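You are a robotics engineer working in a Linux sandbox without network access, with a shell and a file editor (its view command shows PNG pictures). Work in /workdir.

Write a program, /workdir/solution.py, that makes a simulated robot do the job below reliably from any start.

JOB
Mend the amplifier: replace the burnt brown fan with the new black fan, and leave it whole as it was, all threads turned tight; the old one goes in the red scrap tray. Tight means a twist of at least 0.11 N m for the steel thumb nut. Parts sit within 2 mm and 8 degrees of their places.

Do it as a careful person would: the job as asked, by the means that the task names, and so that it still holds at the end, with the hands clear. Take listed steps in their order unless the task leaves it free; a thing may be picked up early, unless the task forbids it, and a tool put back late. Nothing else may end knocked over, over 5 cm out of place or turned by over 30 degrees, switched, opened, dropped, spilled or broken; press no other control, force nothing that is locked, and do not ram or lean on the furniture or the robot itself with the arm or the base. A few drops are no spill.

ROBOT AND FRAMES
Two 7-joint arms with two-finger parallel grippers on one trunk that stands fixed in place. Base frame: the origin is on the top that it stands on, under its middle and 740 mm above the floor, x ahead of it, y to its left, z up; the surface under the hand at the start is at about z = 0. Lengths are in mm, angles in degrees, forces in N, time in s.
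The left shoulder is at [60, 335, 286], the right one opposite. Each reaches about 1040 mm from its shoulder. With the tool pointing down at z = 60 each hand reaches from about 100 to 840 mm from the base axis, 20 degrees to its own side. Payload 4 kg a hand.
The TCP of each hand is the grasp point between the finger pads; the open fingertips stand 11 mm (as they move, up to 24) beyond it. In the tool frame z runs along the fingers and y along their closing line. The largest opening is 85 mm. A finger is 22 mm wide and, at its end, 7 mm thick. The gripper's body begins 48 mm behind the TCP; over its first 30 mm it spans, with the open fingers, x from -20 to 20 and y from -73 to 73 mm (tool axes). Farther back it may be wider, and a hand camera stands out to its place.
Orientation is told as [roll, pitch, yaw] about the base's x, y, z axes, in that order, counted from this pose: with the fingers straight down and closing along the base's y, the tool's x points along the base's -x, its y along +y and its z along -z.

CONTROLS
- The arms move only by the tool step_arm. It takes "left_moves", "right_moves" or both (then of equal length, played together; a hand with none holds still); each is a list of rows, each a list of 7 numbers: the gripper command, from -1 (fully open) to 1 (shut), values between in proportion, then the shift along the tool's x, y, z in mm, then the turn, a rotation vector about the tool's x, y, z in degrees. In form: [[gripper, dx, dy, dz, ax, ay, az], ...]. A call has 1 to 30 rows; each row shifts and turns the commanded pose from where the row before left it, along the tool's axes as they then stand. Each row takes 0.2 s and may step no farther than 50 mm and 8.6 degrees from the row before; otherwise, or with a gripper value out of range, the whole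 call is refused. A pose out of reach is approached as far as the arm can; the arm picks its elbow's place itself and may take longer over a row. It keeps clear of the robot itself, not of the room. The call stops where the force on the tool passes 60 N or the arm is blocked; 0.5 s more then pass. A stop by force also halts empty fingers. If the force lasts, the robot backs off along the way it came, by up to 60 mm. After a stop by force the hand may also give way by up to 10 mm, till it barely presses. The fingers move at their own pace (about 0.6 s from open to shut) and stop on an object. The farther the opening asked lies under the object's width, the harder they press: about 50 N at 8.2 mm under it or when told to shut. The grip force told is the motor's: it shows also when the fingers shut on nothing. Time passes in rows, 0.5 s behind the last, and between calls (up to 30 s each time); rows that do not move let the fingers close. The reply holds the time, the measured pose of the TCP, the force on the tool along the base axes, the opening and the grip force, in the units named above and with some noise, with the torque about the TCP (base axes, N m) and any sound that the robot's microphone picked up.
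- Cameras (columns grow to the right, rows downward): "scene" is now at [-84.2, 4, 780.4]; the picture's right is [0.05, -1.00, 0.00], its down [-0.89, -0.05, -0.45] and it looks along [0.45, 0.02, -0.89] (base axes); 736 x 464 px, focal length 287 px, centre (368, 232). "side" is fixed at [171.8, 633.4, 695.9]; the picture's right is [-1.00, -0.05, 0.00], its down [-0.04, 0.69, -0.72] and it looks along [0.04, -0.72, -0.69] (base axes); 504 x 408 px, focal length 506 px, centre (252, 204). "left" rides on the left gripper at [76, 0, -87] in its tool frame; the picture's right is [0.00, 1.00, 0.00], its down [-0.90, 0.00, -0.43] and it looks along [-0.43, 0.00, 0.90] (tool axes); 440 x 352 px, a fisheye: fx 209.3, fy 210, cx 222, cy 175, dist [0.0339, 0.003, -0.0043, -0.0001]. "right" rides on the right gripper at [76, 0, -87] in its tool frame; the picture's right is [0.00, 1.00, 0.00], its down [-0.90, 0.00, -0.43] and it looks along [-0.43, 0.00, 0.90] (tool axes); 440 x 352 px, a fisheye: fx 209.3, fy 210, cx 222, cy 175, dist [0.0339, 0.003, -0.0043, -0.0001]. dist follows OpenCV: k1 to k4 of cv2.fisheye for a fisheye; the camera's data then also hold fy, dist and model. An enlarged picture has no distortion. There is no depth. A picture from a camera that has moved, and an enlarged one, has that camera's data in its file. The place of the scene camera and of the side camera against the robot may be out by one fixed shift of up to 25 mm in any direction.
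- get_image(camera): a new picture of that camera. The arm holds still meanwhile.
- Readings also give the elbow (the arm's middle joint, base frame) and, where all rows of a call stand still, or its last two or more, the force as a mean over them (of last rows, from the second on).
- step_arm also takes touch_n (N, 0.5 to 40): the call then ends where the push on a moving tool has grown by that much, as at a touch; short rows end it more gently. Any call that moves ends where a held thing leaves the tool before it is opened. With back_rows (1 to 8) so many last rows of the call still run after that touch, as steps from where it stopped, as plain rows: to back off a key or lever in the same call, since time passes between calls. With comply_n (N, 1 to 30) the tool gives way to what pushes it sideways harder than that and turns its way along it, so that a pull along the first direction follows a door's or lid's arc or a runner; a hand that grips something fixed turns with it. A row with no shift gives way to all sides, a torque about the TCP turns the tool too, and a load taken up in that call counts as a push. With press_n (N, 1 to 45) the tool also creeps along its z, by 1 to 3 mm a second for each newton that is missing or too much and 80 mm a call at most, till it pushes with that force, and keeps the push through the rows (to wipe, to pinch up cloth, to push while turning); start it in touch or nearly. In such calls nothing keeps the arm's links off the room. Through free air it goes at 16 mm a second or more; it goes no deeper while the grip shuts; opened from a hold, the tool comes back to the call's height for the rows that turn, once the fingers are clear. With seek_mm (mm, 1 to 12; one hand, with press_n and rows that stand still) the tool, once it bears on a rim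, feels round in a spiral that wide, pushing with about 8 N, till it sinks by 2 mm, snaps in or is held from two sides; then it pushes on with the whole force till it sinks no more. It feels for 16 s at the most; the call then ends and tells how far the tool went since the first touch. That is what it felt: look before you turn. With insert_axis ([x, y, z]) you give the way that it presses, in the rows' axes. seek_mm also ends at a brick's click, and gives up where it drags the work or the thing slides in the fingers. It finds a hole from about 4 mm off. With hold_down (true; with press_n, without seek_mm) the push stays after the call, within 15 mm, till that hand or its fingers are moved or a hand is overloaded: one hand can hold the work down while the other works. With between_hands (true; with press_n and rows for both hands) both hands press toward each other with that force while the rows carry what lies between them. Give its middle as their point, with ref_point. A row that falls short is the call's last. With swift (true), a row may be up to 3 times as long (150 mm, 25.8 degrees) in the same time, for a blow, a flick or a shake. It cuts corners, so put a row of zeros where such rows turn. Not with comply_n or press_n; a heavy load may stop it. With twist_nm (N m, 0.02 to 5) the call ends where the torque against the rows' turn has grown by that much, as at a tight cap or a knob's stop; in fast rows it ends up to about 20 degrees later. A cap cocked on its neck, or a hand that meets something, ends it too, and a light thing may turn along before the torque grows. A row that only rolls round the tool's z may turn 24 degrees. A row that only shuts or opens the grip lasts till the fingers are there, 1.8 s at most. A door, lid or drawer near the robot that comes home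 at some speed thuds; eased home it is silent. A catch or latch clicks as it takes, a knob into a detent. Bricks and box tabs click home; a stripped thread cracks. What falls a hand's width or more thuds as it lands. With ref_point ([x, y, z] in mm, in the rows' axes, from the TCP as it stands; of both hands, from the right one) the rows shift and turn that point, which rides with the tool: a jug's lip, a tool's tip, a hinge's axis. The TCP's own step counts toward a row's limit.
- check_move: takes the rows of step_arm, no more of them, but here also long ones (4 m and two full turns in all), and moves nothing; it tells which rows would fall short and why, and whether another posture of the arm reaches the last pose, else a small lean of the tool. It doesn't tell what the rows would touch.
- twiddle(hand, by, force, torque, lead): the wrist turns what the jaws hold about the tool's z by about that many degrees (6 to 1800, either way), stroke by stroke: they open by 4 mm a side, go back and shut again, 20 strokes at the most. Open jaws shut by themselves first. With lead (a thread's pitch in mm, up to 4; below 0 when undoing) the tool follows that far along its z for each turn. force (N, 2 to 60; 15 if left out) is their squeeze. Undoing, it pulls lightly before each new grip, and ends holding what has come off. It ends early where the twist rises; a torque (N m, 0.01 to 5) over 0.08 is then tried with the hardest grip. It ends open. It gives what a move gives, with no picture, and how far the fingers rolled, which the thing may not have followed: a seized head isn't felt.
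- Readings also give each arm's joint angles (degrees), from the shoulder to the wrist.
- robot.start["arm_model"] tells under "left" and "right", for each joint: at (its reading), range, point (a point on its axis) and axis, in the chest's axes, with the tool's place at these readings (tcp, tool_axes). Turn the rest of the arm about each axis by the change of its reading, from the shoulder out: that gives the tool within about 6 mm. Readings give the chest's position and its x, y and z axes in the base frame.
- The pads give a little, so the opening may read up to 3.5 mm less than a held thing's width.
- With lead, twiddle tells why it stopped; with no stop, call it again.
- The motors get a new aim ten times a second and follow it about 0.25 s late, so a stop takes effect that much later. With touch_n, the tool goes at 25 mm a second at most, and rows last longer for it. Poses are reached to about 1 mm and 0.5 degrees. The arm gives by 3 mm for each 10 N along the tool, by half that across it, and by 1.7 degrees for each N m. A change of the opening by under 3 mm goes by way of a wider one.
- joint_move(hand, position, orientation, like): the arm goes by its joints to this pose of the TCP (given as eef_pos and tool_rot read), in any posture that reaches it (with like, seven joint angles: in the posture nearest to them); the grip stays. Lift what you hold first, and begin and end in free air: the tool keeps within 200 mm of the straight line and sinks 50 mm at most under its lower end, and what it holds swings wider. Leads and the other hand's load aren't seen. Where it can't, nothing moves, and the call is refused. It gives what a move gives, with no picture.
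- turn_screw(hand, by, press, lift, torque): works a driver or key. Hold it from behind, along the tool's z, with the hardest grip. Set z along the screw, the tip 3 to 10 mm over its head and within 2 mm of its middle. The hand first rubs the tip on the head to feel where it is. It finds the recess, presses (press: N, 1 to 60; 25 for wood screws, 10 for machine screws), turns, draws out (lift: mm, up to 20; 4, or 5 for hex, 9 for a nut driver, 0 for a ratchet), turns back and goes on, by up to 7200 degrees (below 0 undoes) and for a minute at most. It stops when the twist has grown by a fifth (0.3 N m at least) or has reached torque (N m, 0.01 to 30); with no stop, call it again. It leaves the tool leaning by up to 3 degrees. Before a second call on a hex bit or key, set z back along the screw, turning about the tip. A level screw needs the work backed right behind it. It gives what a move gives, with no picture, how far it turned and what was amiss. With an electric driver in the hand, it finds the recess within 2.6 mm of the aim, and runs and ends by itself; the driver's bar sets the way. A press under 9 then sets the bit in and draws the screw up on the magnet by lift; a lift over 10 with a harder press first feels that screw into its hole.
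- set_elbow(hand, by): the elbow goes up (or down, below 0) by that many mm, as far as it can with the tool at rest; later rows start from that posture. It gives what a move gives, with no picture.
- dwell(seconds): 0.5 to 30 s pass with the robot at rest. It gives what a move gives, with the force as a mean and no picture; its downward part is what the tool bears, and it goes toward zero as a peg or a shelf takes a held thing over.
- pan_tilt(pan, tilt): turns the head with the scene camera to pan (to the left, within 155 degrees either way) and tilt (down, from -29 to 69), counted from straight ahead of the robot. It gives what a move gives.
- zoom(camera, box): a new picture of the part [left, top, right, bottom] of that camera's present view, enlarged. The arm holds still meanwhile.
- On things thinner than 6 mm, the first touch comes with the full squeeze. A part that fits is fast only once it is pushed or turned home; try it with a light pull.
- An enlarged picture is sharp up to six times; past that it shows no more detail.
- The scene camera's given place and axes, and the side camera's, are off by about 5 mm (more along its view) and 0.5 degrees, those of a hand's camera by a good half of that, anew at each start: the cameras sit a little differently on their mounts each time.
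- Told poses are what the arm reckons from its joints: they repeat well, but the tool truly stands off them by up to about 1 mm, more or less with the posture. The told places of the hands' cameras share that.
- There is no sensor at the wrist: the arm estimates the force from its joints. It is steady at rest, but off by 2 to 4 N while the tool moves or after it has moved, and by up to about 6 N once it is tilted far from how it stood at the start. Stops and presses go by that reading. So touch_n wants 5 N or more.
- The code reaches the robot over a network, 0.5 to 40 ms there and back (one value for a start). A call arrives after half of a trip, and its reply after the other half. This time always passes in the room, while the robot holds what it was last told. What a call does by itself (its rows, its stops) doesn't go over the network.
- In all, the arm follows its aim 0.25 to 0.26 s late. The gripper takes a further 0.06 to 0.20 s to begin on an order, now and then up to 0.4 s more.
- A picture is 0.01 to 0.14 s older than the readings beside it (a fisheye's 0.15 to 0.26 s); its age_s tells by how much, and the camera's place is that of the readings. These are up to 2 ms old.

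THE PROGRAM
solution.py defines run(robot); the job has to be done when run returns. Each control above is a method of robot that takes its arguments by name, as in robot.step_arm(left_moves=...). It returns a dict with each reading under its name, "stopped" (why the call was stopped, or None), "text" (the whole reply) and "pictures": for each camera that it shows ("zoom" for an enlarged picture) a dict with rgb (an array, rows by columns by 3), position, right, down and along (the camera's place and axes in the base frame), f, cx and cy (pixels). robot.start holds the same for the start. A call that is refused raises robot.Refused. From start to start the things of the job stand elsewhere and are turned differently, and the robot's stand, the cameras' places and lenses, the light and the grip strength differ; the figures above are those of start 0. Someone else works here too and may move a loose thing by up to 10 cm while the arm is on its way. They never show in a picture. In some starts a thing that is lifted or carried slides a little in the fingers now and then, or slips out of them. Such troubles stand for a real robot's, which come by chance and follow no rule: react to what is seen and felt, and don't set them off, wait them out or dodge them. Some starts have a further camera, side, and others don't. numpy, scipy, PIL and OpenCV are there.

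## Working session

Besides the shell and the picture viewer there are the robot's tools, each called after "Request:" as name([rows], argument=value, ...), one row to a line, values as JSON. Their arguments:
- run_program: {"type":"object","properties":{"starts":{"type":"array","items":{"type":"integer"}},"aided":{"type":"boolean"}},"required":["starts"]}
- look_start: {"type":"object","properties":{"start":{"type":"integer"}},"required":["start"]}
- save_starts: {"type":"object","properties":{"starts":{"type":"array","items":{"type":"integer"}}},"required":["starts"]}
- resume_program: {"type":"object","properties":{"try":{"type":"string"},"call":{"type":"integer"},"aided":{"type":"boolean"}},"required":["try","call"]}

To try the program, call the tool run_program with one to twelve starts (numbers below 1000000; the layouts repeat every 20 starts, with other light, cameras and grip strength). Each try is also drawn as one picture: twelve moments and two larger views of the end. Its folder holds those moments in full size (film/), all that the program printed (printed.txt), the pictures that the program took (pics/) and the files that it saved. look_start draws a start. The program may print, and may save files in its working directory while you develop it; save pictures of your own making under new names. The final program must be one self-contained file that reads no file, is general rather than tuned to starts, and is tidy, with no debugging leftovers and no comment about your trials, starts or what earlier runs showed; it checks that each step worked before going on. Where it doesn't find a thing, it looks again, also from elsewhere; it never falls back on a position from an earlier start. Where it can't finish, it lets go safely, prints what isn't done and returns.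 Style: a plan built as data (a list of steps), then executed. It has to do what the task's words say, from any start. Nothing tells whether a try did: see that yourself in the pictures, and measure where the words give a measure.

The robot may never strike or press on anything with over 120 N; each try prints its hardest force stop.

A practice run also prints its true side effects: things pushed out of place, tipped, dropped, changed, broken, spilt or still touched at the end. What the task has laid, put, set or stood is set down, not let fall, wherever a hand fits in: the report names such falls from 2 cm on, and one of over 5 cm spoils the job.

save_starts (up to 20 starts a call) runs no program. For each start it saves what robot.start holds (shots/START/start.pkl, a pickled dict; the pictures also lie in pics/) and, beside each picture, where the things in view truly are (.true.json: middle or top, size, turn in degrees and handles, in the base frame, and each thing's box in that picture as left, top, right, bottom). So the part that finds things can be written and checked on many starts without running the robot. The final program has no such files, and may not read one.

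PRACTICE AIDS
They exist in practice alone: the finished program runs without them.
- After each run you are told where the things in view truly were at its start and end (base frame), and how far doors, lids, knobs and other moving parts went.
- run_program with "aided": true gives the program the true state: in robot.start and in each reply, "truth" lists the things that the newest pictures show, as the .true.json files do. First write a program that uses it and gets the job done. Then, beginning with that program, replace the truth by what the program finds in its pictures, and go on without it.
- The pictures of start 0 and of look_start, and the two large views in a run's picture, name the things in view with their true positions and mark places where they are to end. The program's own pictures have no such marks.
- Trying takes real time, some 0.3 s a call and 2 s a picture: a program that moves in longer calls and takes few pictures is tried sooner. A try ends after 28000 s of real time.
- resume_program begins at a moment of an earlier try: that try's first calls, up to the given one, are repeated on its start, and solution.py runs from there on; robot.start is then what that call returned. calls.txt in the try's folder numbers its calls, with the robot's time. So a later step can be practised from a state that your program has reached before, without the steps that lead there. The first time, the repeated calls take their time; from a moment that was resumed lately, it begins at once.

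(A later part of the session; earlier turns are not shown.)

Request:
run_program(starts=[10,22,25,1,30,23,35,46,48,51,53,57], aided=true)

```text
start 10: the program ran to its end; ended at 663 s after 416 calls; force stops 0; side effects: none; picture: runs/026_start10/film.png
truly, at the start (base frame, mm): new black fan middle [390.0, 209.0, 20.0], turned 136.0 degrees; grey fan guard middle [329.0, -80.0, 69.0], turned -90.0 degrees; steel thumb nut middle [309.0, -60.0, 82.0], turned -90.0 degrees; steel thumb nut middle [349.0, -100.0, 82.0], turned -90.0 degrees; burnt brown fan middle [329.0, -80.0, 55.0], turned -90.0 degrees; red scrap tray top [319.0, -294.0, 14.0], turned -90.0 degrees; red scrap tray middle [319.0, -294.0, 21.0], turned -90.0 degrees; amplifier heat sink middle [329.0, -80.0, 43.0], turned -90.0 degrees; beige work board middle [374.0, -48.0, 6.0], turned -93.0 degrees; grey t-shirt middle [614.0, -548.0, 54.0], its own corners (two of the hem, then the upper outer ends) [[697.0, -587.0, 2.0], [673.0, -569.0, 2.0], [703.0, -500.0, 26.0], [692.0, -507.0, 1.0]], the middle of its top edge [584.0, -538.0, 88.0], 10% lying open; folded teal t-shirt middle [330.0, -553.0, 29.0], turned -179.0 degrees; folded teal t-shirt middle [334.0, -559.0, 9.0], turned 179.0 degrees; red trackball ball middle [566.0, 279.0, 24.0], turned -16.0 degrees
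truly, at the end (base frame, mm): new black fan middle [325.0, -81.0, 55.0], turned 85.0 degrees; grey fan guard middle [325.0, -81.0, 69.0], turned -95.0 degrees; steel thumb nut middle [306.0, -59.0, 82.0], turned 118.0 degrees; steel thumb nut middle [343.0, -102.0, 82.0], turned 25.0 degrees; burnt brown fan middle [320.0, -293.0, 24.0], turned 180.0 degrees; red scrap tray top [320.0, -293.0, 14.0], turned -90.0 degrees; red scrap tray middle [320.0, -292.0, 21.0], turned -90.0 degrees; amplifier heat sink middle [324.0, -81.0, 43.0], turned -95.0 degrees; teal t-shirt middle [329.0, 418.0, 44.0], its own corners (two of the hem, then the upper outer ends) [[235.0, 410.0, 3.0], [339.0, 436.0, 2.0], [248.0, 292.0, 12.0], [260.0, 477.0, 1.0]], the middle of its top edge [438.0, 386.0, 4.0], 12% lying open; beige work board middle [375.0, -47.0, 6.0], turned -93.0 degrees; folded teal t-shirt middle [330.0, -553.0, 29.0], turned -179.0 degrees; folded teal t-shirt middle [334.0, -559.0, 9.0], turned 179.0 degrees; red trackball ball middle [566.0, 279.0, 24.0], turned -16.0 degrees; small white dish middle [566.0, 279.0, 10.0], turned -16.0 degrees
-0.01 -9.6 ] [-0.21  0.2 ] ERR [-0.42 -0.4   0.9 ] yaw 25.6 (true tilt 0)
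  #283 417s first nut sunk [ 2.5   3.08  0.21 -0.17]
  #316 502s first nut firm [ 3.15 -0.17  0.  ]
  #320 510s first nut firm [ 2.65 -0.07 -0.6 ]
  #325 514s amplifier score 1.00 at [329.42 -80.    44.64] yaw -0.8 tilt 0.3 ERR [ 0.41  0.   -0.36] yaw 0.2 (true tilt 0)
  #331 521s first nut proud -0.0
== screw the second nut tight  #331 521s
  #334 523s second nut score 0.95 at [210.28 -80.95  17.41] yaw -3.0 tilt 0.0 ERR [ 0.28  0.05 -0.59] yaw 5.0 (true tilt 0)
  #350 544s amplifier score 1.00 at [329.5  -80.02  44.93] yaw -0.7 tilt 0.3 ERR [ 0.51 -0.01 -0.07] yaw 0.3 (true tilt 0)
  #351 544s second nut HELD score 0.98 at [358.59 -84.85 120.48] yaw -100.3 tilt 0.4 inhand [-0.32 -0.   -9.22] [0.07 0.4 ] ERR [0.53 0.18 0.48] yaw -40.3 (true tilt 0)
  #357 553s second nut sunk [ 2.3   2.76 -0.28 -0.41]
  #390 638s second nut firm [ 1.75 -0.09  0.7 ]
  #394 645s second nut firm [ 2.75 -0.12  0.8 ]
  #399 649s amplifier score 1.00 at [324.28 -80.83  44.85] yaw -4.6 tilt 0.3 ERR [ 0.27  0.17 -0.15] yaw 0.4 (true tilt 0)
  #405 656s second nut proud -0.0
== look the work over  #405 656s
  #408 657s amplifier score 1.00 at [324.35 -80.46  45.05] yaw -4.6 tilt 0.2 ERR [0.35 0.55 0.05] yaw 0.4 (true tilt 0)
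  #409 657s guard score 0.99 at [324.83 -80.9   72.74] yaw -4.7 tilt 0.1 ERR [-0.17  0.09 -0.26] yaw 0.3 (true tilt 0)
  #412 660s scrap tray score 1.00 at [ 320.3  -291.37   30.48] yaw -0.2 tilt 3.1 ERR [ 0.25  0.04 -1.51] yaw -0.2 (true tilt 3)
  #415 661s old fan score 0.96 at [ 320.5  -292.22   33.28] yaw -90.3 tilt 2.9 ERR [ 0.45  0.28 -0.71] yaw -0.3 (true tilt 3)
The amplifier is mended.
cpu 34
. . . . . . . . . . . . . . . . . . . . . . . . . . . . . . . . . . . . . . . . . . . . . . . . . . . . . . . . . . . . . . . . . . . . . . . . . . . . . . . . . . . . . . . . . . . . . . . . . . . . . . . . . . . . . . . . . . . . . . . . . . . . . . . . . . . . . . . . . . . . . . . . . . . . . . . . . . . . . . . . . . . . . . . . . . . . . . . . . . . . . . . . . . . . . . . . . . . . . . . . . . . . . . . . . . . . . . . . . . . . . . . . . . . . . . . . . . . . . . . . . . . . . . . . . . . . . . . . . . . . . . . . . . . . . . . . . . . . . . . . . . . . . . . . . . . . . . . . . . . . . . . . . . . . . . . . . . . . . . . . . . . . . . . . . . . . . . . . . . . . . . . . . . . . . . . . . . . . . . . . . . . . . . . . . . . . . . . . . . . . . . . . . . . . . . . . . . . . . . . .

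start 22: the program ran to its end; ended at 665 s after 414 calls; force stops 0; side effects: none; picture: runs/026_start22/film.png
truly, at the start (base frame, mm): new black fan middle [426.0, 116.0, 17.0], turned -167.0 degrees; grey fan guard middle [329.0, -80.0, 69.0], turned -90.0 degrees; steel thumb nut middle [309.0, -60.0, 82.0], turned -90.0 degrees; steel thumb nut middle [349.0, -100.0, 82.0], turned -90.0 degrees; burnt brown fan middle [329.0, -80.0, 55.0], turned -90.0 degrees; red scrap tray top [319.0, -295.0, 14.0], turned -90.0 degrees; beige work board middle [355.0, -39.0, 6.0], turned -94.0 degrees; red trackball ball middle [612.0, 272.0, 24.0], turned 14.0 degrees; amplifier heat sink middle [329.0, -80.0, 43.0], turned -90.0 degrees; red scrap tray middle [319.0, -294.0, 21.0], turned -90.0 degrees; small white dish middle [612.0, 272.0, 10.0], turned 14.0 degrees
truly, at the end (base frame, mm): new black fan middle [321.0, -81.0, 55.0], turned 176.0 degrees; grey fan guard middle [321.0, -81.0, 69.0], turned -94.0 degrees; steel thumb nut middle [302.0, -59.0, 82.0], turned 115.0 degrees; steel thumb nut middle [340.0, -102.0, 82.0], turned 30.0 degrees; burnt brown fan middle [319.0, -291.0, 24.0], turned 180.0 degrees; red scrap tray top [320.0, -293.0, 14.0], turned -90.0 degrees; red scrap tray middle [320.0, -292.0, 21.0], turned -90.0 degrees; amplifier heat sink middle [321.0, -80.0, 43.0], turned -94.0 degrees; teal t-shirt middle [329.0, 418.0, 44.0], its own corners (two of the hem, then the upper outer ends) [[235.0, 410.0, 3.0], [339.0, 436.0, 2.0], [248.0, 292.0, 12.0], [260.0, 477.0, 1.0]], the middle of its top edge [438.0, 386.0, 4.0], 12% lying open; beige work board middle [356.0, -38.0, 6.0], turned -94.0 degrees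; folded teal t-shirt middle [330.0, -553.0, 29.0], turned -179.0 degrees; folded teal t-shirt middle [334.0, -559.0, 9.0], turned 179.0 degrees; red trackball ball middle [612.0, 272.0, 24.0], turned 14.0 degrees; small white dish middle [612.0, 272.0, 10.0], turned 14.0 degrees
[-0.03 -0.09] ERR [-0.12 -0.18 -0.41] yaw 26.0 (true tilt 1)
  #279 416s first nut sunk [ 2.4   2.07  0.34 -0.6 ]
  #312 504s first nut firm [ 2.55 -0.18  0.8 ]
  #316 511s first nut firm [2.85 0.08 1.2 ]
  #321 514s amplifier score 1.00 at [327.82 -81.72  44.8 ] yaw -1.4 tilt 0.3 ERR [ 0.82 -0.73 -0.2 ] yaw -0.4 (true tilt 0)
  #327 521s first nut proud -0.0
== screw the second nut tight  #327 521s
  #330 523s second nut score 1.00 at [ 277.97 -192.66   23.9 ] yaw -2.0 tilt 0.0 ERR [-0.03 -0.66 -1.1 ] yaw 5.0 (true tilt 0)
  #346 544s amplifier score 1.00 at [327.01 -81.19  44.8 ] yaw -1.6 tilt 0.4 ERR [ 0.01 -0.21 -0.2 ] yaw -0.6 (true tilt 0)
  #347 544s second nut HELD score 0.97 at [357.02 -84.81 118.28] yaw -100.4 tilt 0.5 inhand [  0.18  -0.02 -10.42] [-0.29  0.23] ERR [-0.06  0.19 -0.72] yaw -25.4 (true tilt 1)
  #355 555s second nut sunk [ 2.5   2.06 -0.26  0.03]
  #388 640s second nut firm [ 1.85 -0.09 -0.5 ]
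  #392 647s second nut firm [ 2.65 -0.08 -0.6 ]
  #397 650s amplifier score 1.00 at [320.48 -81.06  44.74] yaw -3.6 tilt 0.3 ERR [-0.53 -1.06 -0.26] yaw 0.4 (true tilt 0)
  #403 657s second nut proud -0.2
== look the work over  #403 657s
  #406 658s amplifier score 1.00 at [320.7  -80.75  44.64] yaw -3.6 tilt 0.3 ERR [-0.31 -0.74 -0.36] yaw 0.4 (true tilt 0)
  #407 658s guard score 0.99 at [320.91 -81.09  72.32] yaw -3.8 tilt 0.2 ERR [-0.1  -0.1  -0.68] yaw 0.2 (true tilt 0)
  #410 661s scrap tray score 1.00 at [ 319.21 -290.79   30.16] yaw -0.4 tilt 3.4 ERR [-0.88  0.56 -1.82] yaw -0.4 (true tilt 3)
  #413 662s old fan score 0.92 at [ 318.55 -290.95   32.41] yaw -90.4 tilt 3.2 ERR [-0.51 -0.52 -1.57] yaw -0.4 (true tilt 3)
The amplifier is mended.
cpu 34
. . . . . . . . . . . . . . . . . . . . . . . . . . . . . . . . . . . . . . . . . . . . . . . . . . . . . . . . . . . . . . . . . . . . . . . . . . . . . . . . . . . . . . . . . . . . . . . . . . . . . . . . . . . . . . . . . . . . . . . . . . . . . . . . . . . . . . . . . . . . . . . . . . . . . . . . . . . . . . . . . . . . . . . . . . . . . . . . . . . . . . . . . . . . . . . . . . . . . . . . . . . . . . . . . . . . . . . . . . . . . . . . . . . . . . . . . . . . . . . . . . . . . . . . . . . . . . . . . . . . . . . . . . . . . . . . . . . . . . . . . . . . . . . . . . . . . . . . . . . . . . . . . . . . . . . . . . . . . . . . . . . . . . . . . . . . . . . . . . . . . . . . . . . . . . . . . . . . . . . . . . . . . . . . . . . . . . . . . . . . . . . . . . . . . . . . . . . . . . . .

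start 25: the program ran to its end; ended at 716 s after 444 calls; force stops 0; side effects: none; picture: runs/026_start25/film.png
truly, at the start (base frame, mm): new black fan middle [345.0, 211.0, 17.0], turned -134.0 degrees; grey fan guard middle [329.0, 70.0, 69.0], turned -90.0 degrees; steel thumb nut middle [309.0, 90.0, 82.0], turned -90.0 degrees; steel thumb nut middle [349.0, 50.0, 82.0], turned -90.0 degrees; burnt brown fan middle [329.0, 70.0, 55.0], turned -90.0 degrees; red scrap tray top [319.0, -145.0, 14.0], turned -90.0 degrees; red scrap tray middle [319.0, -144.0, 21.0], turned -90.0 degrees; amplifier heat sink middle [329.0, 70.0, 43.0], turned -90.0 degrees; beige work board middle [343.0, 98.0, 6.0], turned -88.0 degrees; folded teal t-shirt middle [330.0, -403.0, 29.0], turned -179.0 degrees; grey t-shirt middle [614.0, -398.0, 54.0], its own corners (two of the hem, then the upper outer ends) [[697.0, -437.0, 2.0], [673.0, -419.0, 2.0], [703.0, -350.0, 26.0], [692.0, -357.0, 1.0]], the middle of its top edge [584.0, -388.0, 88.0], 10% lying open; folded teal t-shirt middle [334.0, -409.0, 9.0], turned 179.0 degrees; red trackball ball middle [546.0, 428.0, 24.0], turned -30.0 degrees; small white dish middle [546.0, 428.0, 10.0], turned -30.0 degrees
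truly, at the end (base frame, mm): new black fan middle [324.0, 71.0, 55.0], turned 175.0 degrees; grey fan guard middle [324.0, 71.0, 69.0], turned -93.0 degrees; steel thumb nut middle [305.0, 92.0, 82.0], turned 159.0 degrees; steel thumb nut middle [343.0, 50.0, 82.0], turned 177.0 degrees; burnt brown fan middle [319.0, -141.0, 23.0], turned -90.0 degrees; red scrap tray top [320.0, -143.0, 13.0], turned -90.0 degrees; red scrap tray middle [320.0, -143.0, 20.0], turned -90.0 degrees; amplifier heat sink middle [324.0, 71.0, 43.0], turned -94.0 degrees; teal t-shirt middle [328.0, 568.0, 44.0], its own corners (two of the hem, then the upper outer ends) [[235.0, 560.0, 3.0], [339.0, 586.0, 2.0], [248.0, 442.0, 12.0], [260.0, 627.0, 1.0]], the middle of its top edge [438.0, 536.0, 4.0], 12% lying open; beige work board middle [343.0, 99.0, 6.0], turned -88.0 degrees; red trackball ball middle [546.0, 428.0, 24.0], turned -30.0 degrees; folded teal t-shirt middle [330.0, -403.0, 29.0], turned -179.0 degrees; folded teal t-shirt middle [334.0, -409.0, 9.0], turned 179.0 degrees; small white dish middle [546.0, 428.0, 10.0], turned -30.0 degrees
.04] ERR [0.1  0.97 0.16] yaw -31.1 (true tilt 0)
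  #307 455s first nut sunk [ 2.5   2.74  0.26 -0.51]
  #340 543s first nut firm [ 1.15 -0.08  0.5 ]
  #344 550s first nut firm [ 3.05 -0.11  1.2 ]
  #348 557s first nut firm [3.45 0.05 2.1 ]
  #353 561s amplifier score 1.00 at [329.02  70.64  45.44] yaw -2.1 tilt 0.2 ERR [1.02 0.64 0.44] yaw -0.1 (true tilt 0)
  #359 568s first nut proud -0.0
== screw the second nut tight  #359 568s
  #362 569s second nut score 0.93 at [365.74 -43.97  24.64] yaw 9.6 tilt 0.0 ERR [ 0.74  1.03 -0.36] yaw 10.6 (true tilt 0)
  #378 591s amplifier score 1.00 at [328.48  71.25  46.41] yaw -2.2 tilt 0.3 ERR [0.49 1.25 1.41] yaw -0.2 (true tilt 0)
  #379 591s second nut HELD score 1.00 at [358.14  73.83 120.13] yaw -86.2 tilt 0.1 inhand [ 0.22 -0.   -9.87] [-0.09 -0.02] ERR [0.15 0.83 0.13] yaw 39.8 (true tilt 0)
  #385 599s second nut sunk [ 2.6   2.31  0.06 -0.7 ]
  #418 688s second nut firm [1.95 0.08 1.9 ]
  #422 696s second nut firm [ 3.35 -0.1   0.4 ]
  #427 700s amplifier score 1.00 at [324.63  71.85  45.53] yaw -3.7 tilt 0.4 ERR [0.63 0.86 0.53] yaw 0.3 (true tilt 0)
  #433 708s second nut proud -0.0
== look the work over  #433 708s
  #436 709s amplifier score 1.00 at [324.88  71.87  45.36] yaw -3.7 tilt 0.6 ERR [0.89 0.9  0.36] yaw 0.3 (true tilt 0)
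  #437 709s guard score 0.97 at [325.4   71.84  73.14] yaw -3.1 tilt 0.4 ERR [1.38 0.85 0.14] yaw -0.1 (true tilt 0)
  #440 712s scrap tray score 1.00 at [ 321.04 -140.63   30.79] yaw 0.4 tilt 2.4 ERR [ 1.05  1.9  -0.2 ] yaw 0.4 (true tilt 3)
  #443 714s old fan score 0.93 at [ 320.29 -139.9    33.45] yaw 0.5 tilt 2.3 ERR [1.3  0.7  0.45] yaw 0.5 (true tilt 3)
The amplifier is mended.
cpu 40
. . . . . . . . . . . . . . . . . . . . . . . . . . . . . . . . . . . . . . . . . . . . . . . . . . . . . . . . . . . . . . . . . . . . . . . . . . . . . . . . . . . . . . . . . . . . . . . . . . . . . . . . . . . . . . . . . . . . . . . . . . . . . . . . . . . . . . . . . . . . . . . . . . . . . . . . . . . . . . . . . . . . . . . . . . . . . . . . . . . . . . . . . . . . . . . . . . . . . . . . . . . . . . . . . . . . . . . . . . . . . . . . . . . . . . . . . . . . . . . . . . . . . . . . . . . . . . . . . . . . . . . . . . . . . . . . . . . . . . . . . . . . . . . . . . . . . . . . . . . . . . . . . . . . . . . . . . . . . . . . . . . . . . . . . . . . . . . . . . . . . . . . . . . . . . . . . . . . . . . . . . . . . . . . . . . . . . . . . . . . . . . . . . . . . . . . . . . . . . . .

start 1: the program ran to its end; ended at 732 s after 449 calls; force stops 0; side effects: none; picture: runs/026_start1/film.png
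truly, at the start (base frame, mm): new black fan middle [191.0, 212.0, 15.0], turned -36.0 degrees; grey fan guard middle [329.0, 20.0, 69.0], turned -90.0 degrees; steel thumb nut middle [309.0, 40.0, 82.0], turned -90.0 degrees; steel thumb nut middle [349.0, 0.0, 82.0], turned -90.0 degrees; burnt brown fan middle [329.0, 20.0, 55.0], turned -90.0 degrees; red scrap tray top [319.0, -195.0, 13.0], turned -90.0 degrees; red scrap tray middle [319.0, -194.0, 20.0], turned -90.0 degrees; amplifier heat sink middle [329.0, 20.0, 43.0], turned -90.0 degrees; beige work board middle [311.0, 40.0, 6.0], turned -92.0 degrees; folded teal t-shirt middle [330.0, -453.0, 29.0], turned -179.0 degrees; grey t-shirt middle [614.0, -449.0, 54.0], its own corners (two of the hem, then the upper outer ends) [[697.0, -487.0, 2.0], [672.0, -470.0, 2.0], [703.0, -400.0, 26.0], [692.0, -407.0, 1.0]], the middle of its top edge [584.0, -439.0, 88.0], 10% lying open; folded teal t-shirt middle [334.0, -459.0, 9.0], turned 179.0 degrees
truly, at the end (base frame, mm): new black fan middle [326.0, 21.0, 55.0], turned -92.0 degrees; grey fan guard middle [326.0, 21.0, 69.0], turned -92.0 degrees; steel thumb nut middle [306.0, 41.0, 82.0], turned 126.0 degrees; steel thumb nut middle [345.0, 0.0, 82.0], turned 158.0 degrees; burnt brown fan middle [321.0, -192.0, 23.0], turned 180.0 degrees; red scrap tray top [320.0, -193.0, 13.0], turned -90.0 degrees; red scrap tray middle [320.0, -193.0, 20.0], turned -90.0 degrees; amplifier heat sink middle [325.0, 21.0, 43.0], turned -92.0 degrees; teal t-shirt middle [329.0, 518.0, 44.0], its own corners (two of the hem, then the upper outer ends) [[235.0, 510.0, 3.0], [339.0, 536.0, 2.0], [248.0, 392.0, 12.0], [260.0, 577.0, 1.0]], the middle of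 its top edge [438.0, 486.0, 4.0], 12% lying open; beige work board middle [312.0, 42.0, 6.0], turned -92.0 degrees; folded teal t-shirt middle [330.0, -453.0, 29.0], turned -179.0 degrees; red trackball ball middle [555.0, 384.0, 24.0], turned -29.0 degrees; folded teal t-shirt middle [334.0, -459.0, 9.0], turned 179.0 degrees; small white dish middle [555.0, 384.0, 10.0], turned -29.0 degrees
inhand [ -0.8    0.03 -11.23] [0.49 0.15] ERR [0.64 0.03 0.77] yaw 11.3 (true tilt 0)
  #315 477s first nut sunk [2.7  1.95 0.58 0.25]
  #348 564s first nut firm [2.25 0.01 0.2 ]
  #352 571s first nut firm [ 3.35 -0.03 -1.1 ]
  #357 575s amplifier score 1.00 at [329.35  20.83  45.97] yaw -1.6 tilt 0.2 ERR [1.35 0.84 0.97] yaw -0.6 (true tilt 0)
  #363 582s first nut proud -0.3
== screw the second nut tight  #363 582s
  #366 584s second nut score 0.97 at [259.09 -78.22  25.15] yaw 6.4 tilt 0.0 ERR [ 0.09 -0.22  0.15] yaw 10.4 (true tilt 0)
  #382 606s amplifier score 1.00 at [329.11  20.05  45.08] yaw -1.6 tilt 0.4 ERR [1.12 0.04 0.08] yaw -0.6 (true tilt 0)
  #383 606s second nut HELD score 0.91 at [360.19  22.98 121.71] yaw -89.8 tilt 0.5 inhand [ 0.09  0.01 -9.29] [0.31 0.49] ERR [ 0.11 -0.01  0.71] yaw -18.8 (true tilt 1)
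  #390 616s second nut sunk [ 2.4   2.39 -0.68 -0.13]
  #423 705s second nut firm [2.25 0.19 0.3 ]
  #427 713s second nut firm [ 4.55  0.06 -0.8 ]
  #432 716s amplifier score 1.00 at [326.47  20.66  45.47] yaw -2.4 tilt 0.2 ERR [ 1.47 -0.33  0.47] yaw -0.4 (true tilt 0)
  #438 724s second nut proud -0.2
== look the work over  #438 724s
  #441 725s amplifier score 1.00 at [326.02  20.41  45.72] yaw -2.5 tilt 0.4 ERR [ 1.03 -0.57  0.72] yaw -0.5 (true tilt 0)
  #442 725s guard score 0.94 at [326.46  21.12  73.61] yaw -2.3 tilt 0.1 ERR [0.46 0.13 0.61] yaw -0.3 (true tilt 0)
  #445 728s scrap tray score 1.00 at [ 320.96 -191.55   31.25] yaw -0.3 tilt 2.4 ERR [0.95 0.99 0.26] yaw -0.3 (true tilt 3)
  #448 729s old fan score 0.95 at [ 320.99 -191.49   33.36] yaw -90.3 tilt 2.3 ERR [-0.01  0.12  0.37] yaw -0.3 (true tilt 3)
The amplifier is mended.
cpu 54
. . . . . . . . . . . . . . . . . . . . . . . . . . . . . . . . . . . . . . . . . . . . . . . . . . . . . . . . . . . . . . . . . . . . . . . . . . . . . . . . . . . . . . . . . . . . . . . . . . . . . . . . . . . . . . . . . . . . . . . . . . . . . . . . . . . . . . . . . . . . . . . . . . . . . . . . . . . . . . . . . . . . . . . . . . . . . . . . . . . . . . . . . . . . . . . . . . . . . . . . . . . . . . . . . . . . . . . . . . . . . . . . . . . . . . . . . . . . . . . . . . . . . . . . . . . . . . . . . . . . . . . . . . . . . . . . . . . . . . . . . . . . . . . . . . . . . . . . . . . . . . . . . . . . . . . . . . . . . . . . . . . . . . . . . . . . . . . . . . . . . . . . . . . . . . . . . . . . . . . . . . . . . . . . . . . . . . . . . . . . . . . . . . . . . . . . . . . . . . . .

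start 30: the program ran to its end; ended at 664 s after 421 calls; force stops 0; side effects: none; picture: runs/026_start30/film.png
truly, at the start (base frame, mm): new black fan middle [390.0, 209.0, 20.0], turned 136.0 degrees; grey fan guard middle [329.0, -80.0, 69.0], turned -90.0 degrees; steel thumb nut middle [309.0, -60.0, 82.0], turned -90.0 degrees; steel thumb nut middle [349.0, -100.0, 82.0], turned -90.0 degrees; burnt brown fan middle [329.0, -80.0, 55.0], turned -90.0 degrees; red scrap tray top [319.0, -294.0, 14.0], turned -90.0 degrees; beige work board middle [374.0, -48.0, 6.0], turned -93.0 degrees; red trackball ball middle [566.0, 279.0, 24.0], turned -16.0 degrees; amplifier heat sink middle [329.0, -80.0, 43.0], turned -90.0 degrees; small white dish middle [566.0, 279.0, 10.0], turned -16.0 degrees; red scrap tray middle [319.0, -294.0, 21.0], turned -90.0 degrees; teal t-shirt middle [329.0, 418.0, 44.0], its own corners (two of the hem, then the upper outer ends) [[235.0, 410.0, 3.0], [339.0, 436.0, 2.0], [248.0, 292.0, 12.0], [260.0, 477.0, 1.0]], the middle of its top edge [438.0, 386.0, 4.0], 12% lying open
truly, at the end (base frame, mm): new black fan middle [323.0, -80.0, 55.0], turned 83.0 degrees; grey fan guard middle [322.0, -80.0, 69.0], turned -97.0 degrees; steel thumb nut middle [306.0, -58.0, 82.0], turned 111.0 degrees; steel thumb nut middle [340.0, -102.0, 82.0], turned 20.0 degrees; burnt brown fan middle [321.0, -293.0, 24.0], turned -180.0 degrees; red scrap tray top [320.0, -293.0, 14.0], turned -90.0 degrees; red scrap tray middle [320.0, -293.0, 21.0], turned -90.0 degrees; amplifier heat sink middle [323.0, -80.0, 43.0], turned -97.0 degrees; teal t-shirt middle [329.0, 418.0, 44.0], its own corners (two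 of the hem, then the upper outer ends) [[235.0, 410.0, 3.0], [339.0, 436.0, 2.0], [248.0, 292.0, 12.0], [260.0, 477.0, 1.0]], the middle of its top edge [438.0, 386.0, 4.0], 12% lying open; beige work board middle [375.0, -47.0, 6.0], turned -93.0 degrees; folded teal t-shirt middle [330.0, -553.0, 29.0], turned -179.0 degrees; folded teal t-shirt middle [334.0, -559.0, 9.0], turned 179.0 degrees; red trackball ball middle [566.0, 279.0, 24.0], turned -16.0 degrees; small white dish middle [566.0, 279.0, 10.0], turned -16.0 degrees
9.6 ] [ 0.12 -0.28] ERR [ 0.12 -0.06  0.  ] yaw 25.8 (true tilt 2)
  #285 417s first nut sunk [ 2.4   2.38  0.21 -0.51]
  #318 501s first nut firm [ 2.55 -0.33  1.4 ]
  #322 508s first nut firm [ 3.35 -0.04  1.7 ]
  #327 511s amplifier score 1.00 at [330.01 -79.77  45.11] yaw -2.1 tilt 0.4 ERR [ 0.02 -0.77  0.11] yaw -0.1 (true tilt 0)
  #333 518s first nut proud -0.4
== screw the second nut tight  #333 518s
  #336 520s second nut score 0.95 at [209.52 -81.95  17.45] yaw -2.7 tilt 0.0 ERR [-0.48 -0.95 -0.55] yaw 3.3 (true tilt 0)
  #354 544s amplifier score 1.00 at [329.9  -79.54  45.34] yaw -2.1 tilt 0.8 ERR [-0.1  -0.57  0.34] yaw -0.1 (true tilt 0)
  #355 544s second nut HELD score 0.96 at [359.63 -84.66 121.84] yaw -100.5 tilt 0.2 inhand [ 0.16  0.01 -8.46] [0.25 0.13] ERR [-0.4  -0.66 -0.16] yaw -26.5 (true tilt 0)
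  #362 554s second nut sunk [ 2.2   2.72 -1.13  0.25]
  #395 639s second nut firm [ 3.05 -0.05  3.  ]
  #399 646s second nut firm [ 3.15 -0.01  1.2 ]
  #404 649s amplifier score 1.00 at [323.1  -80.28  45.1 ] yaw -6.7 tilt 0.4 ERR [ 0.11 -0.27  0.1 ] yaw 0.3 (true tilt 0)
  #410 656s second nut proud -0.3
== look the work over  #410 656s
  #413 657s amplifier score 1.00 at [322.76 -80.2   44.87] yaw -6.7 tilt 0.8 ERR [-0.22 -0.18 -0.13] yaw 0.3 (true tilt 0)
  #414 657s guard score 0.99 at [322.72 -80.01  72.89] yaw -6.7 tilt 0.0 ERR [ 0.72 -0.   -0.11] yaw 0.3 (true tilt 0)
  #417 660s scrap tray score 1.00 at [ 320.64 -292.41   30.76] yaw -0.1 tilt 2.9 ERR [ 0.61  0.04 -1.23] yaw -0.1 (true tilt 3)
  #420 662s old fan score 0.92 at [ 320.07 -292.21   32.48] yaw -89.5 tilt 2.7 ERR [-0.96  0.31 -1.51] yaw 0.5 (true tilt 3)
The amplifier is mended.
cpu 34
. . . . . . . . . . . . . . . . . . . . . . . . . . . . . . . . . . . . . . . . . . . . . . . . . . . . . . . . . . . . . . . . . . . . . . . . . . . . . . . . . . . . . . . . . . . . . . . . . . . . . . . . . . . . . . . . . . . . . . . . . . . . . . . . . . . . . . . . . . . . . . . . . . . . . . . . . . . . . . . . . . . . . . . . . . . . . . . . . . . . . . . . . . . . . . . . . . . . . . . . . . . . . . . . . . . . . . . . . . . . . . . . . . . . . . . . . . . . . . . . . . . . . . . . . . . . . . . . . . . . . . . . . . . . . . . . . . . . . . . . . . . . . . . . . . . . . . . . . . . . . . . . . . . . . . . . . . . . . . . . . . . . . . . . . . . . . . . . . . . . . . . . . . . . . . . . . . . . . . . . . . . . . . . . . . . . . . . . . . . . . . . . . . . . . . . . . . . . . . . .

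start 23: the program ran to its end; ended at 677 s after 418 calls; force stops 0; side effects: none; picture: runs/026_start23/film.png
truly, at the start (base frame, mm): new black fan middle [380.0, 213.0, 17.0], turned 39.0 degrees; grey fan guard middle [329.0, 20.0, 69.0], turned -90.0 degrees; steel thumb nut middle [309.0, 40.0, 82.0], turned -90.0 degrees; steel thumb nut middle [349.0, 0.0, 82.0], turned -90.0 degrees; burnt brown fan middle [329.0, 20.0, 55.0], turned -90.0 degrees; red scrap tray top [319.0, -195.0, 13.0], turned -90.0 degrees; red scrap tray middle [319.0, -194.0, 20.0], turned -90.0 degrees; red trackball ball middle [611.0, 332.0, 24.0], turned -3.0 degrees; amplifier heat sink middle [329.0, 20.0, 43.0], turned -90.0 degrees; small white dish middle [611.0, 332.0, 10.0], turned -3.0 degrees; beige work board middle [381.0, 46.0, 6.0], turned -88.0 degrees; teal t-shirt middle [328.0, 518.0, 44.0], its own corners (two of the hem, then the upper outer ends) [[235.0, 510.0, 3.0], [339.0, 536.0, 2.0], [248.0, 392.0, 12.0], [260.0, 577.0, 1.0]], the middle of its top edge [438.0, 486.0, 4.0], 12% lying open
truly, at the end (base frame, mm): new black fan middle [324.0, 18.0, 55.0], turned -2.0 degrees; grey fan guard middle [324.0, 19.0, 69.0], turned -92.0 degrees; steel thumb nut middle [305.0, 39.0, 82.0], turned 122.0 degrees; steel thumb nut middle [343.0, -2.0, 82.0], turned 168.0 degrees; burnt brown fan middle [321.0, -192.0, 23.0], turned -180.0 degrees; red scrap tray top [320.0, -193.0, 13.0], turned -90.0 degrees; red scrap tray middle [320.0, -192.0, 20.0], turned -90.0 degrees; amplifier heat sink middle [324.0, 19.0, 43.0], turned -92.0 degrees; teal t-shirt middle [328.0, 518.0, 44.0], its own corners (two of the hem, then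 the upper outer ends) [[235.0, 510.0, 3.0], [339.0, 536.0, 2.0], [248.0, 392.0, 12.0], [260.0, 577.0, 1.0]], the middle of its top edge [438.0, 486.0, 4.0], 12% lying open; beige work board middle [382.0, 47.0, 6.0], turned -88.0 degrees; folded teal t-shirt middle [330.0, -453.0, 29.0], turned -179.0 degrees; folded teal t-shirt middle [334.0, -459.0, 9.0], turned 179.0 degrees; red trackball ball middle [611.0, 332.0, 24.0], turned -3.0 degrees; small white dish middle [611.0, 332.0, 10.0], turned -3.0 degrees
3  -0.   -11.08] [0.1  0.15] ERR [ 0.09 -0.55  0.12] yaw 11.0 (true tilt 0)
  #285 424s first nut sunk [ 2.2   2.8  -0.41 -0.22]
  #318 513s first nut firm [ 1.75 -0.05  0.7 ]
  #322 520s first nut firm [2.85 0.01 0.4 ]
  #327 524s amplifier score 1.00 at [328.98  18.35  45.16] yaw -1.3 tilt 0.4 ERR [-0.01 -0.64  0.16] yaw -0.3 (true tilt 0)
  #333 531s first nut proud -0.2
== screw the second nut tight  #333 531s
  #336 534s second nut score 0.97 at [210.08  18.92  18.09] yaw 6.1 tilt 0.0 ERR [ 0.08 -1.08  0.09] yaw 11.1 (true tilt 0)
  #352 556s amplifier score 1.00 at [328.93  18.99  45.76] yaw -1.2 tilt 1.1 ERR [-0.06 -0.05  0.76] yaw -0.2 (true tilt 0)
  #353 556s second nut HELD score 1.00 at [359.35  19.59 120.69] yaw -90.3 tilt 0.2 inhand [-0.1   0.   -9.51] [0.2  0.13] ERR [ 0.38 -0.4   0.69] yaw -18.3 (true tilt 0)
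  #359 565s second nut sunk [ 2.1   2.67 -0.39  0.09]
  #392 652s second nut firm [2.35 0.01 1.5 ]
  #396 658s second nut firm [ 2.35 -0.06  2.  ]
  #401 662s amplifier score 1.00 at [324.03  18.11  45.3 ] yaw -1.7 tilt 0.6 ERR [ 0.04 -0.87  0.3 ] yaw 0.3 (true tilt 0)
  #407 669s second nut proud -0.3
== look the work over  #407 669s
  #410 670s amplifier score 1.00 at [324.33  18.55  44.72] yaw -1.8 tilt 0.4 ERR [ 0.35 -0.45 -0.28] yaw 0.2 (true tilt 0)
  #411 670s guard score 0.96 at [324.    18.58  72.67] yaw -1.7 tilt 0.1 ERR [-0.01 -0.42 -0.33] yaw 0.3 (true tilt 0)
  #414 674s scrap tray score 1.00 at [ 319.67 -191.72   29.74] yaw 0.3 tilt 2.9 ERR [-0.36 -0.28 -1.25] yaw 0.3 (true tilt 3)
  #417 675s old fan score 0.95 at [ 320.28 -191.63   31.8 ] yaw -89.9 tilt 2.5 ERR [-0.72 -0.07 -1.19] yaw 0.1 (true tilt 3)
The amplifier is mended.
cpu 34
. . . . . . . . . . . . . . . . . . . . . . . . . . . . . . . . . . . . . . . . . . . . . . . . . . . . . . . . . . . . . . . . . . . . . . . . . . . . . . . . . . . . . . . . . . . . . . . . . . . . . . . . . . . . . . . . . . . . . . . . . . . . . . . . . . . . . . . . . . . . . . . . . . . . . . . . . . . . . . . . . . . . . . . . . . . . . . . . . . . . . . . . . . . . . . . . . . . . . . . . . . . . . . . . . . . . . . . . . . . . . . . . . . . . . . . . . . . . . . . . . . . . . . . . . . . . . . . . . . . . . . . . . . . . . . . . . . . . . . . . . . . . . . . . . . . . . . . . . . . . . . . . . . . . . . . . . . . . . . . . . . . . . . . . . . . . . . . . . . . . . . . . . . . . . . . . . . . . . . . . . . . . . . . . . . . . . . . . . . . . . . . . . . . . . . . . . . . . . . . .

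start 35: the program ran to its end; ended at 690 s after 427 calls; force stops 0; side effects: none; picture: runs/026_start35/film.png
truly, at the start (base frame, mm): new black fan middle [400.0, 183.0, 17.0], turned -155.0 degrees; grey fan guard middle [329.0, 20.0, 69.0], turned -90.0 degrees; steel thumb nut middle [309.0, 40.0, 82.0], turned -90.0 degrees; steel thumb nut middle [349.0, 0.0, 82.0], turned -90.0 degrees; burnt brown fan middle [329.0, 20.0, 55.0], turned -90.0 degrees; red scrap tray top [319.0, -195.0, 14.0], turned -90.0 degrees; amplifier heat sink middle [329.0, 20.0, 43.0], turned -90.0 degrees; beige work board middle [345.0, 52.0, 6.0], turned -97.0 degrees; red scrap tray middle [319.0, -194.0, 21.0], turned -90.0 degrees; red trackball ball middle [577.0, 332.0, 24.0], turned -12.0 degrees; small white dish middle [577.0, 332.0, 10.0], turned -12.0 degrees; folded teal t-shirt middle [330.0, -453.0, 29.0], turned -179.0 degrees; folded teal t-shirt middle [334.0, -459.0, 9.0], turned 179.0 degrees
truly, at the end (base frame, mm): new black fan middle [329.0, 20.0, 55.0], turned 179.0 degrees; grey fan guard middle [329.0, 20.0, 69.0], turned -91.0 degrees; steel thumb nut middle [309.0, 40.0, 82.0], turned 83.0 degrees; steel thumb nut middle [348.0, -1.0, 82.0], turned 29.0 degrees; burnt brown fan middle [320.0, -192.0, 24.0], turned -90.0 degrees; red scrap tray top [320.0, -193.0, 14.0], turned -90.0 degrees; red scrap tray middle [320.0, -193.0, 21.0], turned -90.0 degrees; amplifier heat sink middle [328.0, 20.0, 43.0], turned -91.0 degrees; teal t-shirt middle [329.0, 518.0, 44.0], its own corners (two of the hem, then the upper outer ends) [[235.0, 510.0, 3.0], [339.0, 536.0, 2.0], [248.0, 392.0, 12.0], [260.0, 577.0, 1.0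]], the middle of its top edge [438.0, 486.0, 4.0], 12% lying open; beige work board middle [345.0, 52.0, 6.0], turned -97.0 degrees; folded teal t-shirt middle [330.0, -453.0, 29.0], turned -179.0 degrees; folded teal t-shirt middle [334.0, -459.0, 9.0], turned 179.0 degrees; red trackball ball middle [577.0, 332.0, 24.0], turned -12.0 degrees; small white dish middle [577.0, 332.0, 10.0], turned -12.0 degrees
9] yaw 7.5 (true tilt 0)
  #289 430s first nut sunk [ 2.3   2.89  0.18 -0.04]
  #322 519s first nut firm [ 1.55  0.02 -1.2 ]
  #326 526s first nut firm [ 3.55  0.25 -1.5 ]
  #330 533s first nut firm [ 3.15  0.03 -1.1 ]
  #335 537s amplifier score 1.00 at [330.29  18.96  44.61] yaw -1.3 tilt 0.1 ERR [ 0.29 -0.04 -0.39] yaw -0.3 (true tilt 0)
  #341 544s first nut proud -0.0
== screw the second nut tight  #341 544s
  #344 546s second nut score 1.00 at [260.34 -79.24  23.84] yaw 5.7 tilt 0.0 ERR [ 0.34 -0.24 -1.16] yaw 7.7 (true tilt 0)
  #360 568s amplifier score 1.00 at [330.31  19.47  45.39] yaw -1.4 tilt 0.7 ERR [0.32 0.45 0.39] yaw -0.4 (true tilt 0)
  #361 568s second nut HELD score 0.96 at [358.78  20.17 119.32] yaw -90.3 tilt 0.3 inhand [-0.34  0.   -9.48] [0.38 0.28] ERR [-0.25  0.2   0.32] yaw 7.7 (true tilt 0)
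  #368 578s second nut sunk [ 2.2   2.7  -0.61  0.3 ]
  #401 665s second nut firm [ 2.45  0.22 -2.  ]
  #405 672s second nut firm [ 2.95  0.08 -2.  ]
  #410 675s amplifier score 1.00 at [328.71  19.56  44.68] yaw -1.0 tilt 0.0 ERR [ 0.71 -0.44 -0.32] yaw 0.0 (true tilt 0)
  #416 682s second nut proud -0.2
== look the work over  #416 682s
  #419 683s amplifier score 1.00 at [329.13  19.02  44.31] yaw -1.0 tilt 0.1 ERR [ 1.13 -0.98 -0.69] yaw -0.0 (true tilt 0)
  #420 683s guard score 0.92 at [329.52  19.32  72.24] yaw -1.1 tilt 0.4 ERR [ 0.54 -0.7  -0.76] yaw -0.1 (true tilt 0)
  #423 686s scrap tray score 1.00 at [ 320.6  -192.39   30.45] yaw -0.2 tilt 3.2 ERR [ 0.54 -0.01 -1.53] yaw -0.2 (true tilt 3)
  #426 688s old fan score 0.98 at [ 320.59 -191.45   32.95] yaw -0.1 tilt 2.7 ERR [ 0.54  0.09 -1.04] yaw -0.1 (true tilt 3)
The amplifier is mended.
cpu 34
. . . . . . . . . . . . . . . . . . . . . . . . . . . . . . . . . . . . . . . . . . . . . . . . . . . . . . . . . . . . . . . . . . . . . . . . . . . . . . . . . . . . . . . . . . . . . . . . . . . . . . . . . . . . . . . . . . . . . . . . . . . . . . . . . . . . . . . . . . . . . . . . . . . . . . . . . . . . . . . . . . . . . . . . . . . . . . . . . . . . . . . . . . . . . . . . . . . . . . . . . . . . . . . . . . . . . . . . . . . . . . . . . . . . . . . . . . . . . . . . . . . . . . . . . . . . . . . . . . . . . . . . . . . . . . . . . . . . . . . . . . . . . . . . . . . . . . . . . . . . . . . . . . . . . . . . . . . . . . . . . . . . . . . . . . . . . . . . . . . . . . . . . . . . . . . . . . . . . . . . . . . . . . . . . . . . . . . . . . . . . . . . . . . . . . . . . . . . . . . .

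start 46: the program ran to its end; ended at 709 s after 425 calls; force stops 0; side effects: none; picture: runs/026_start46/film.png
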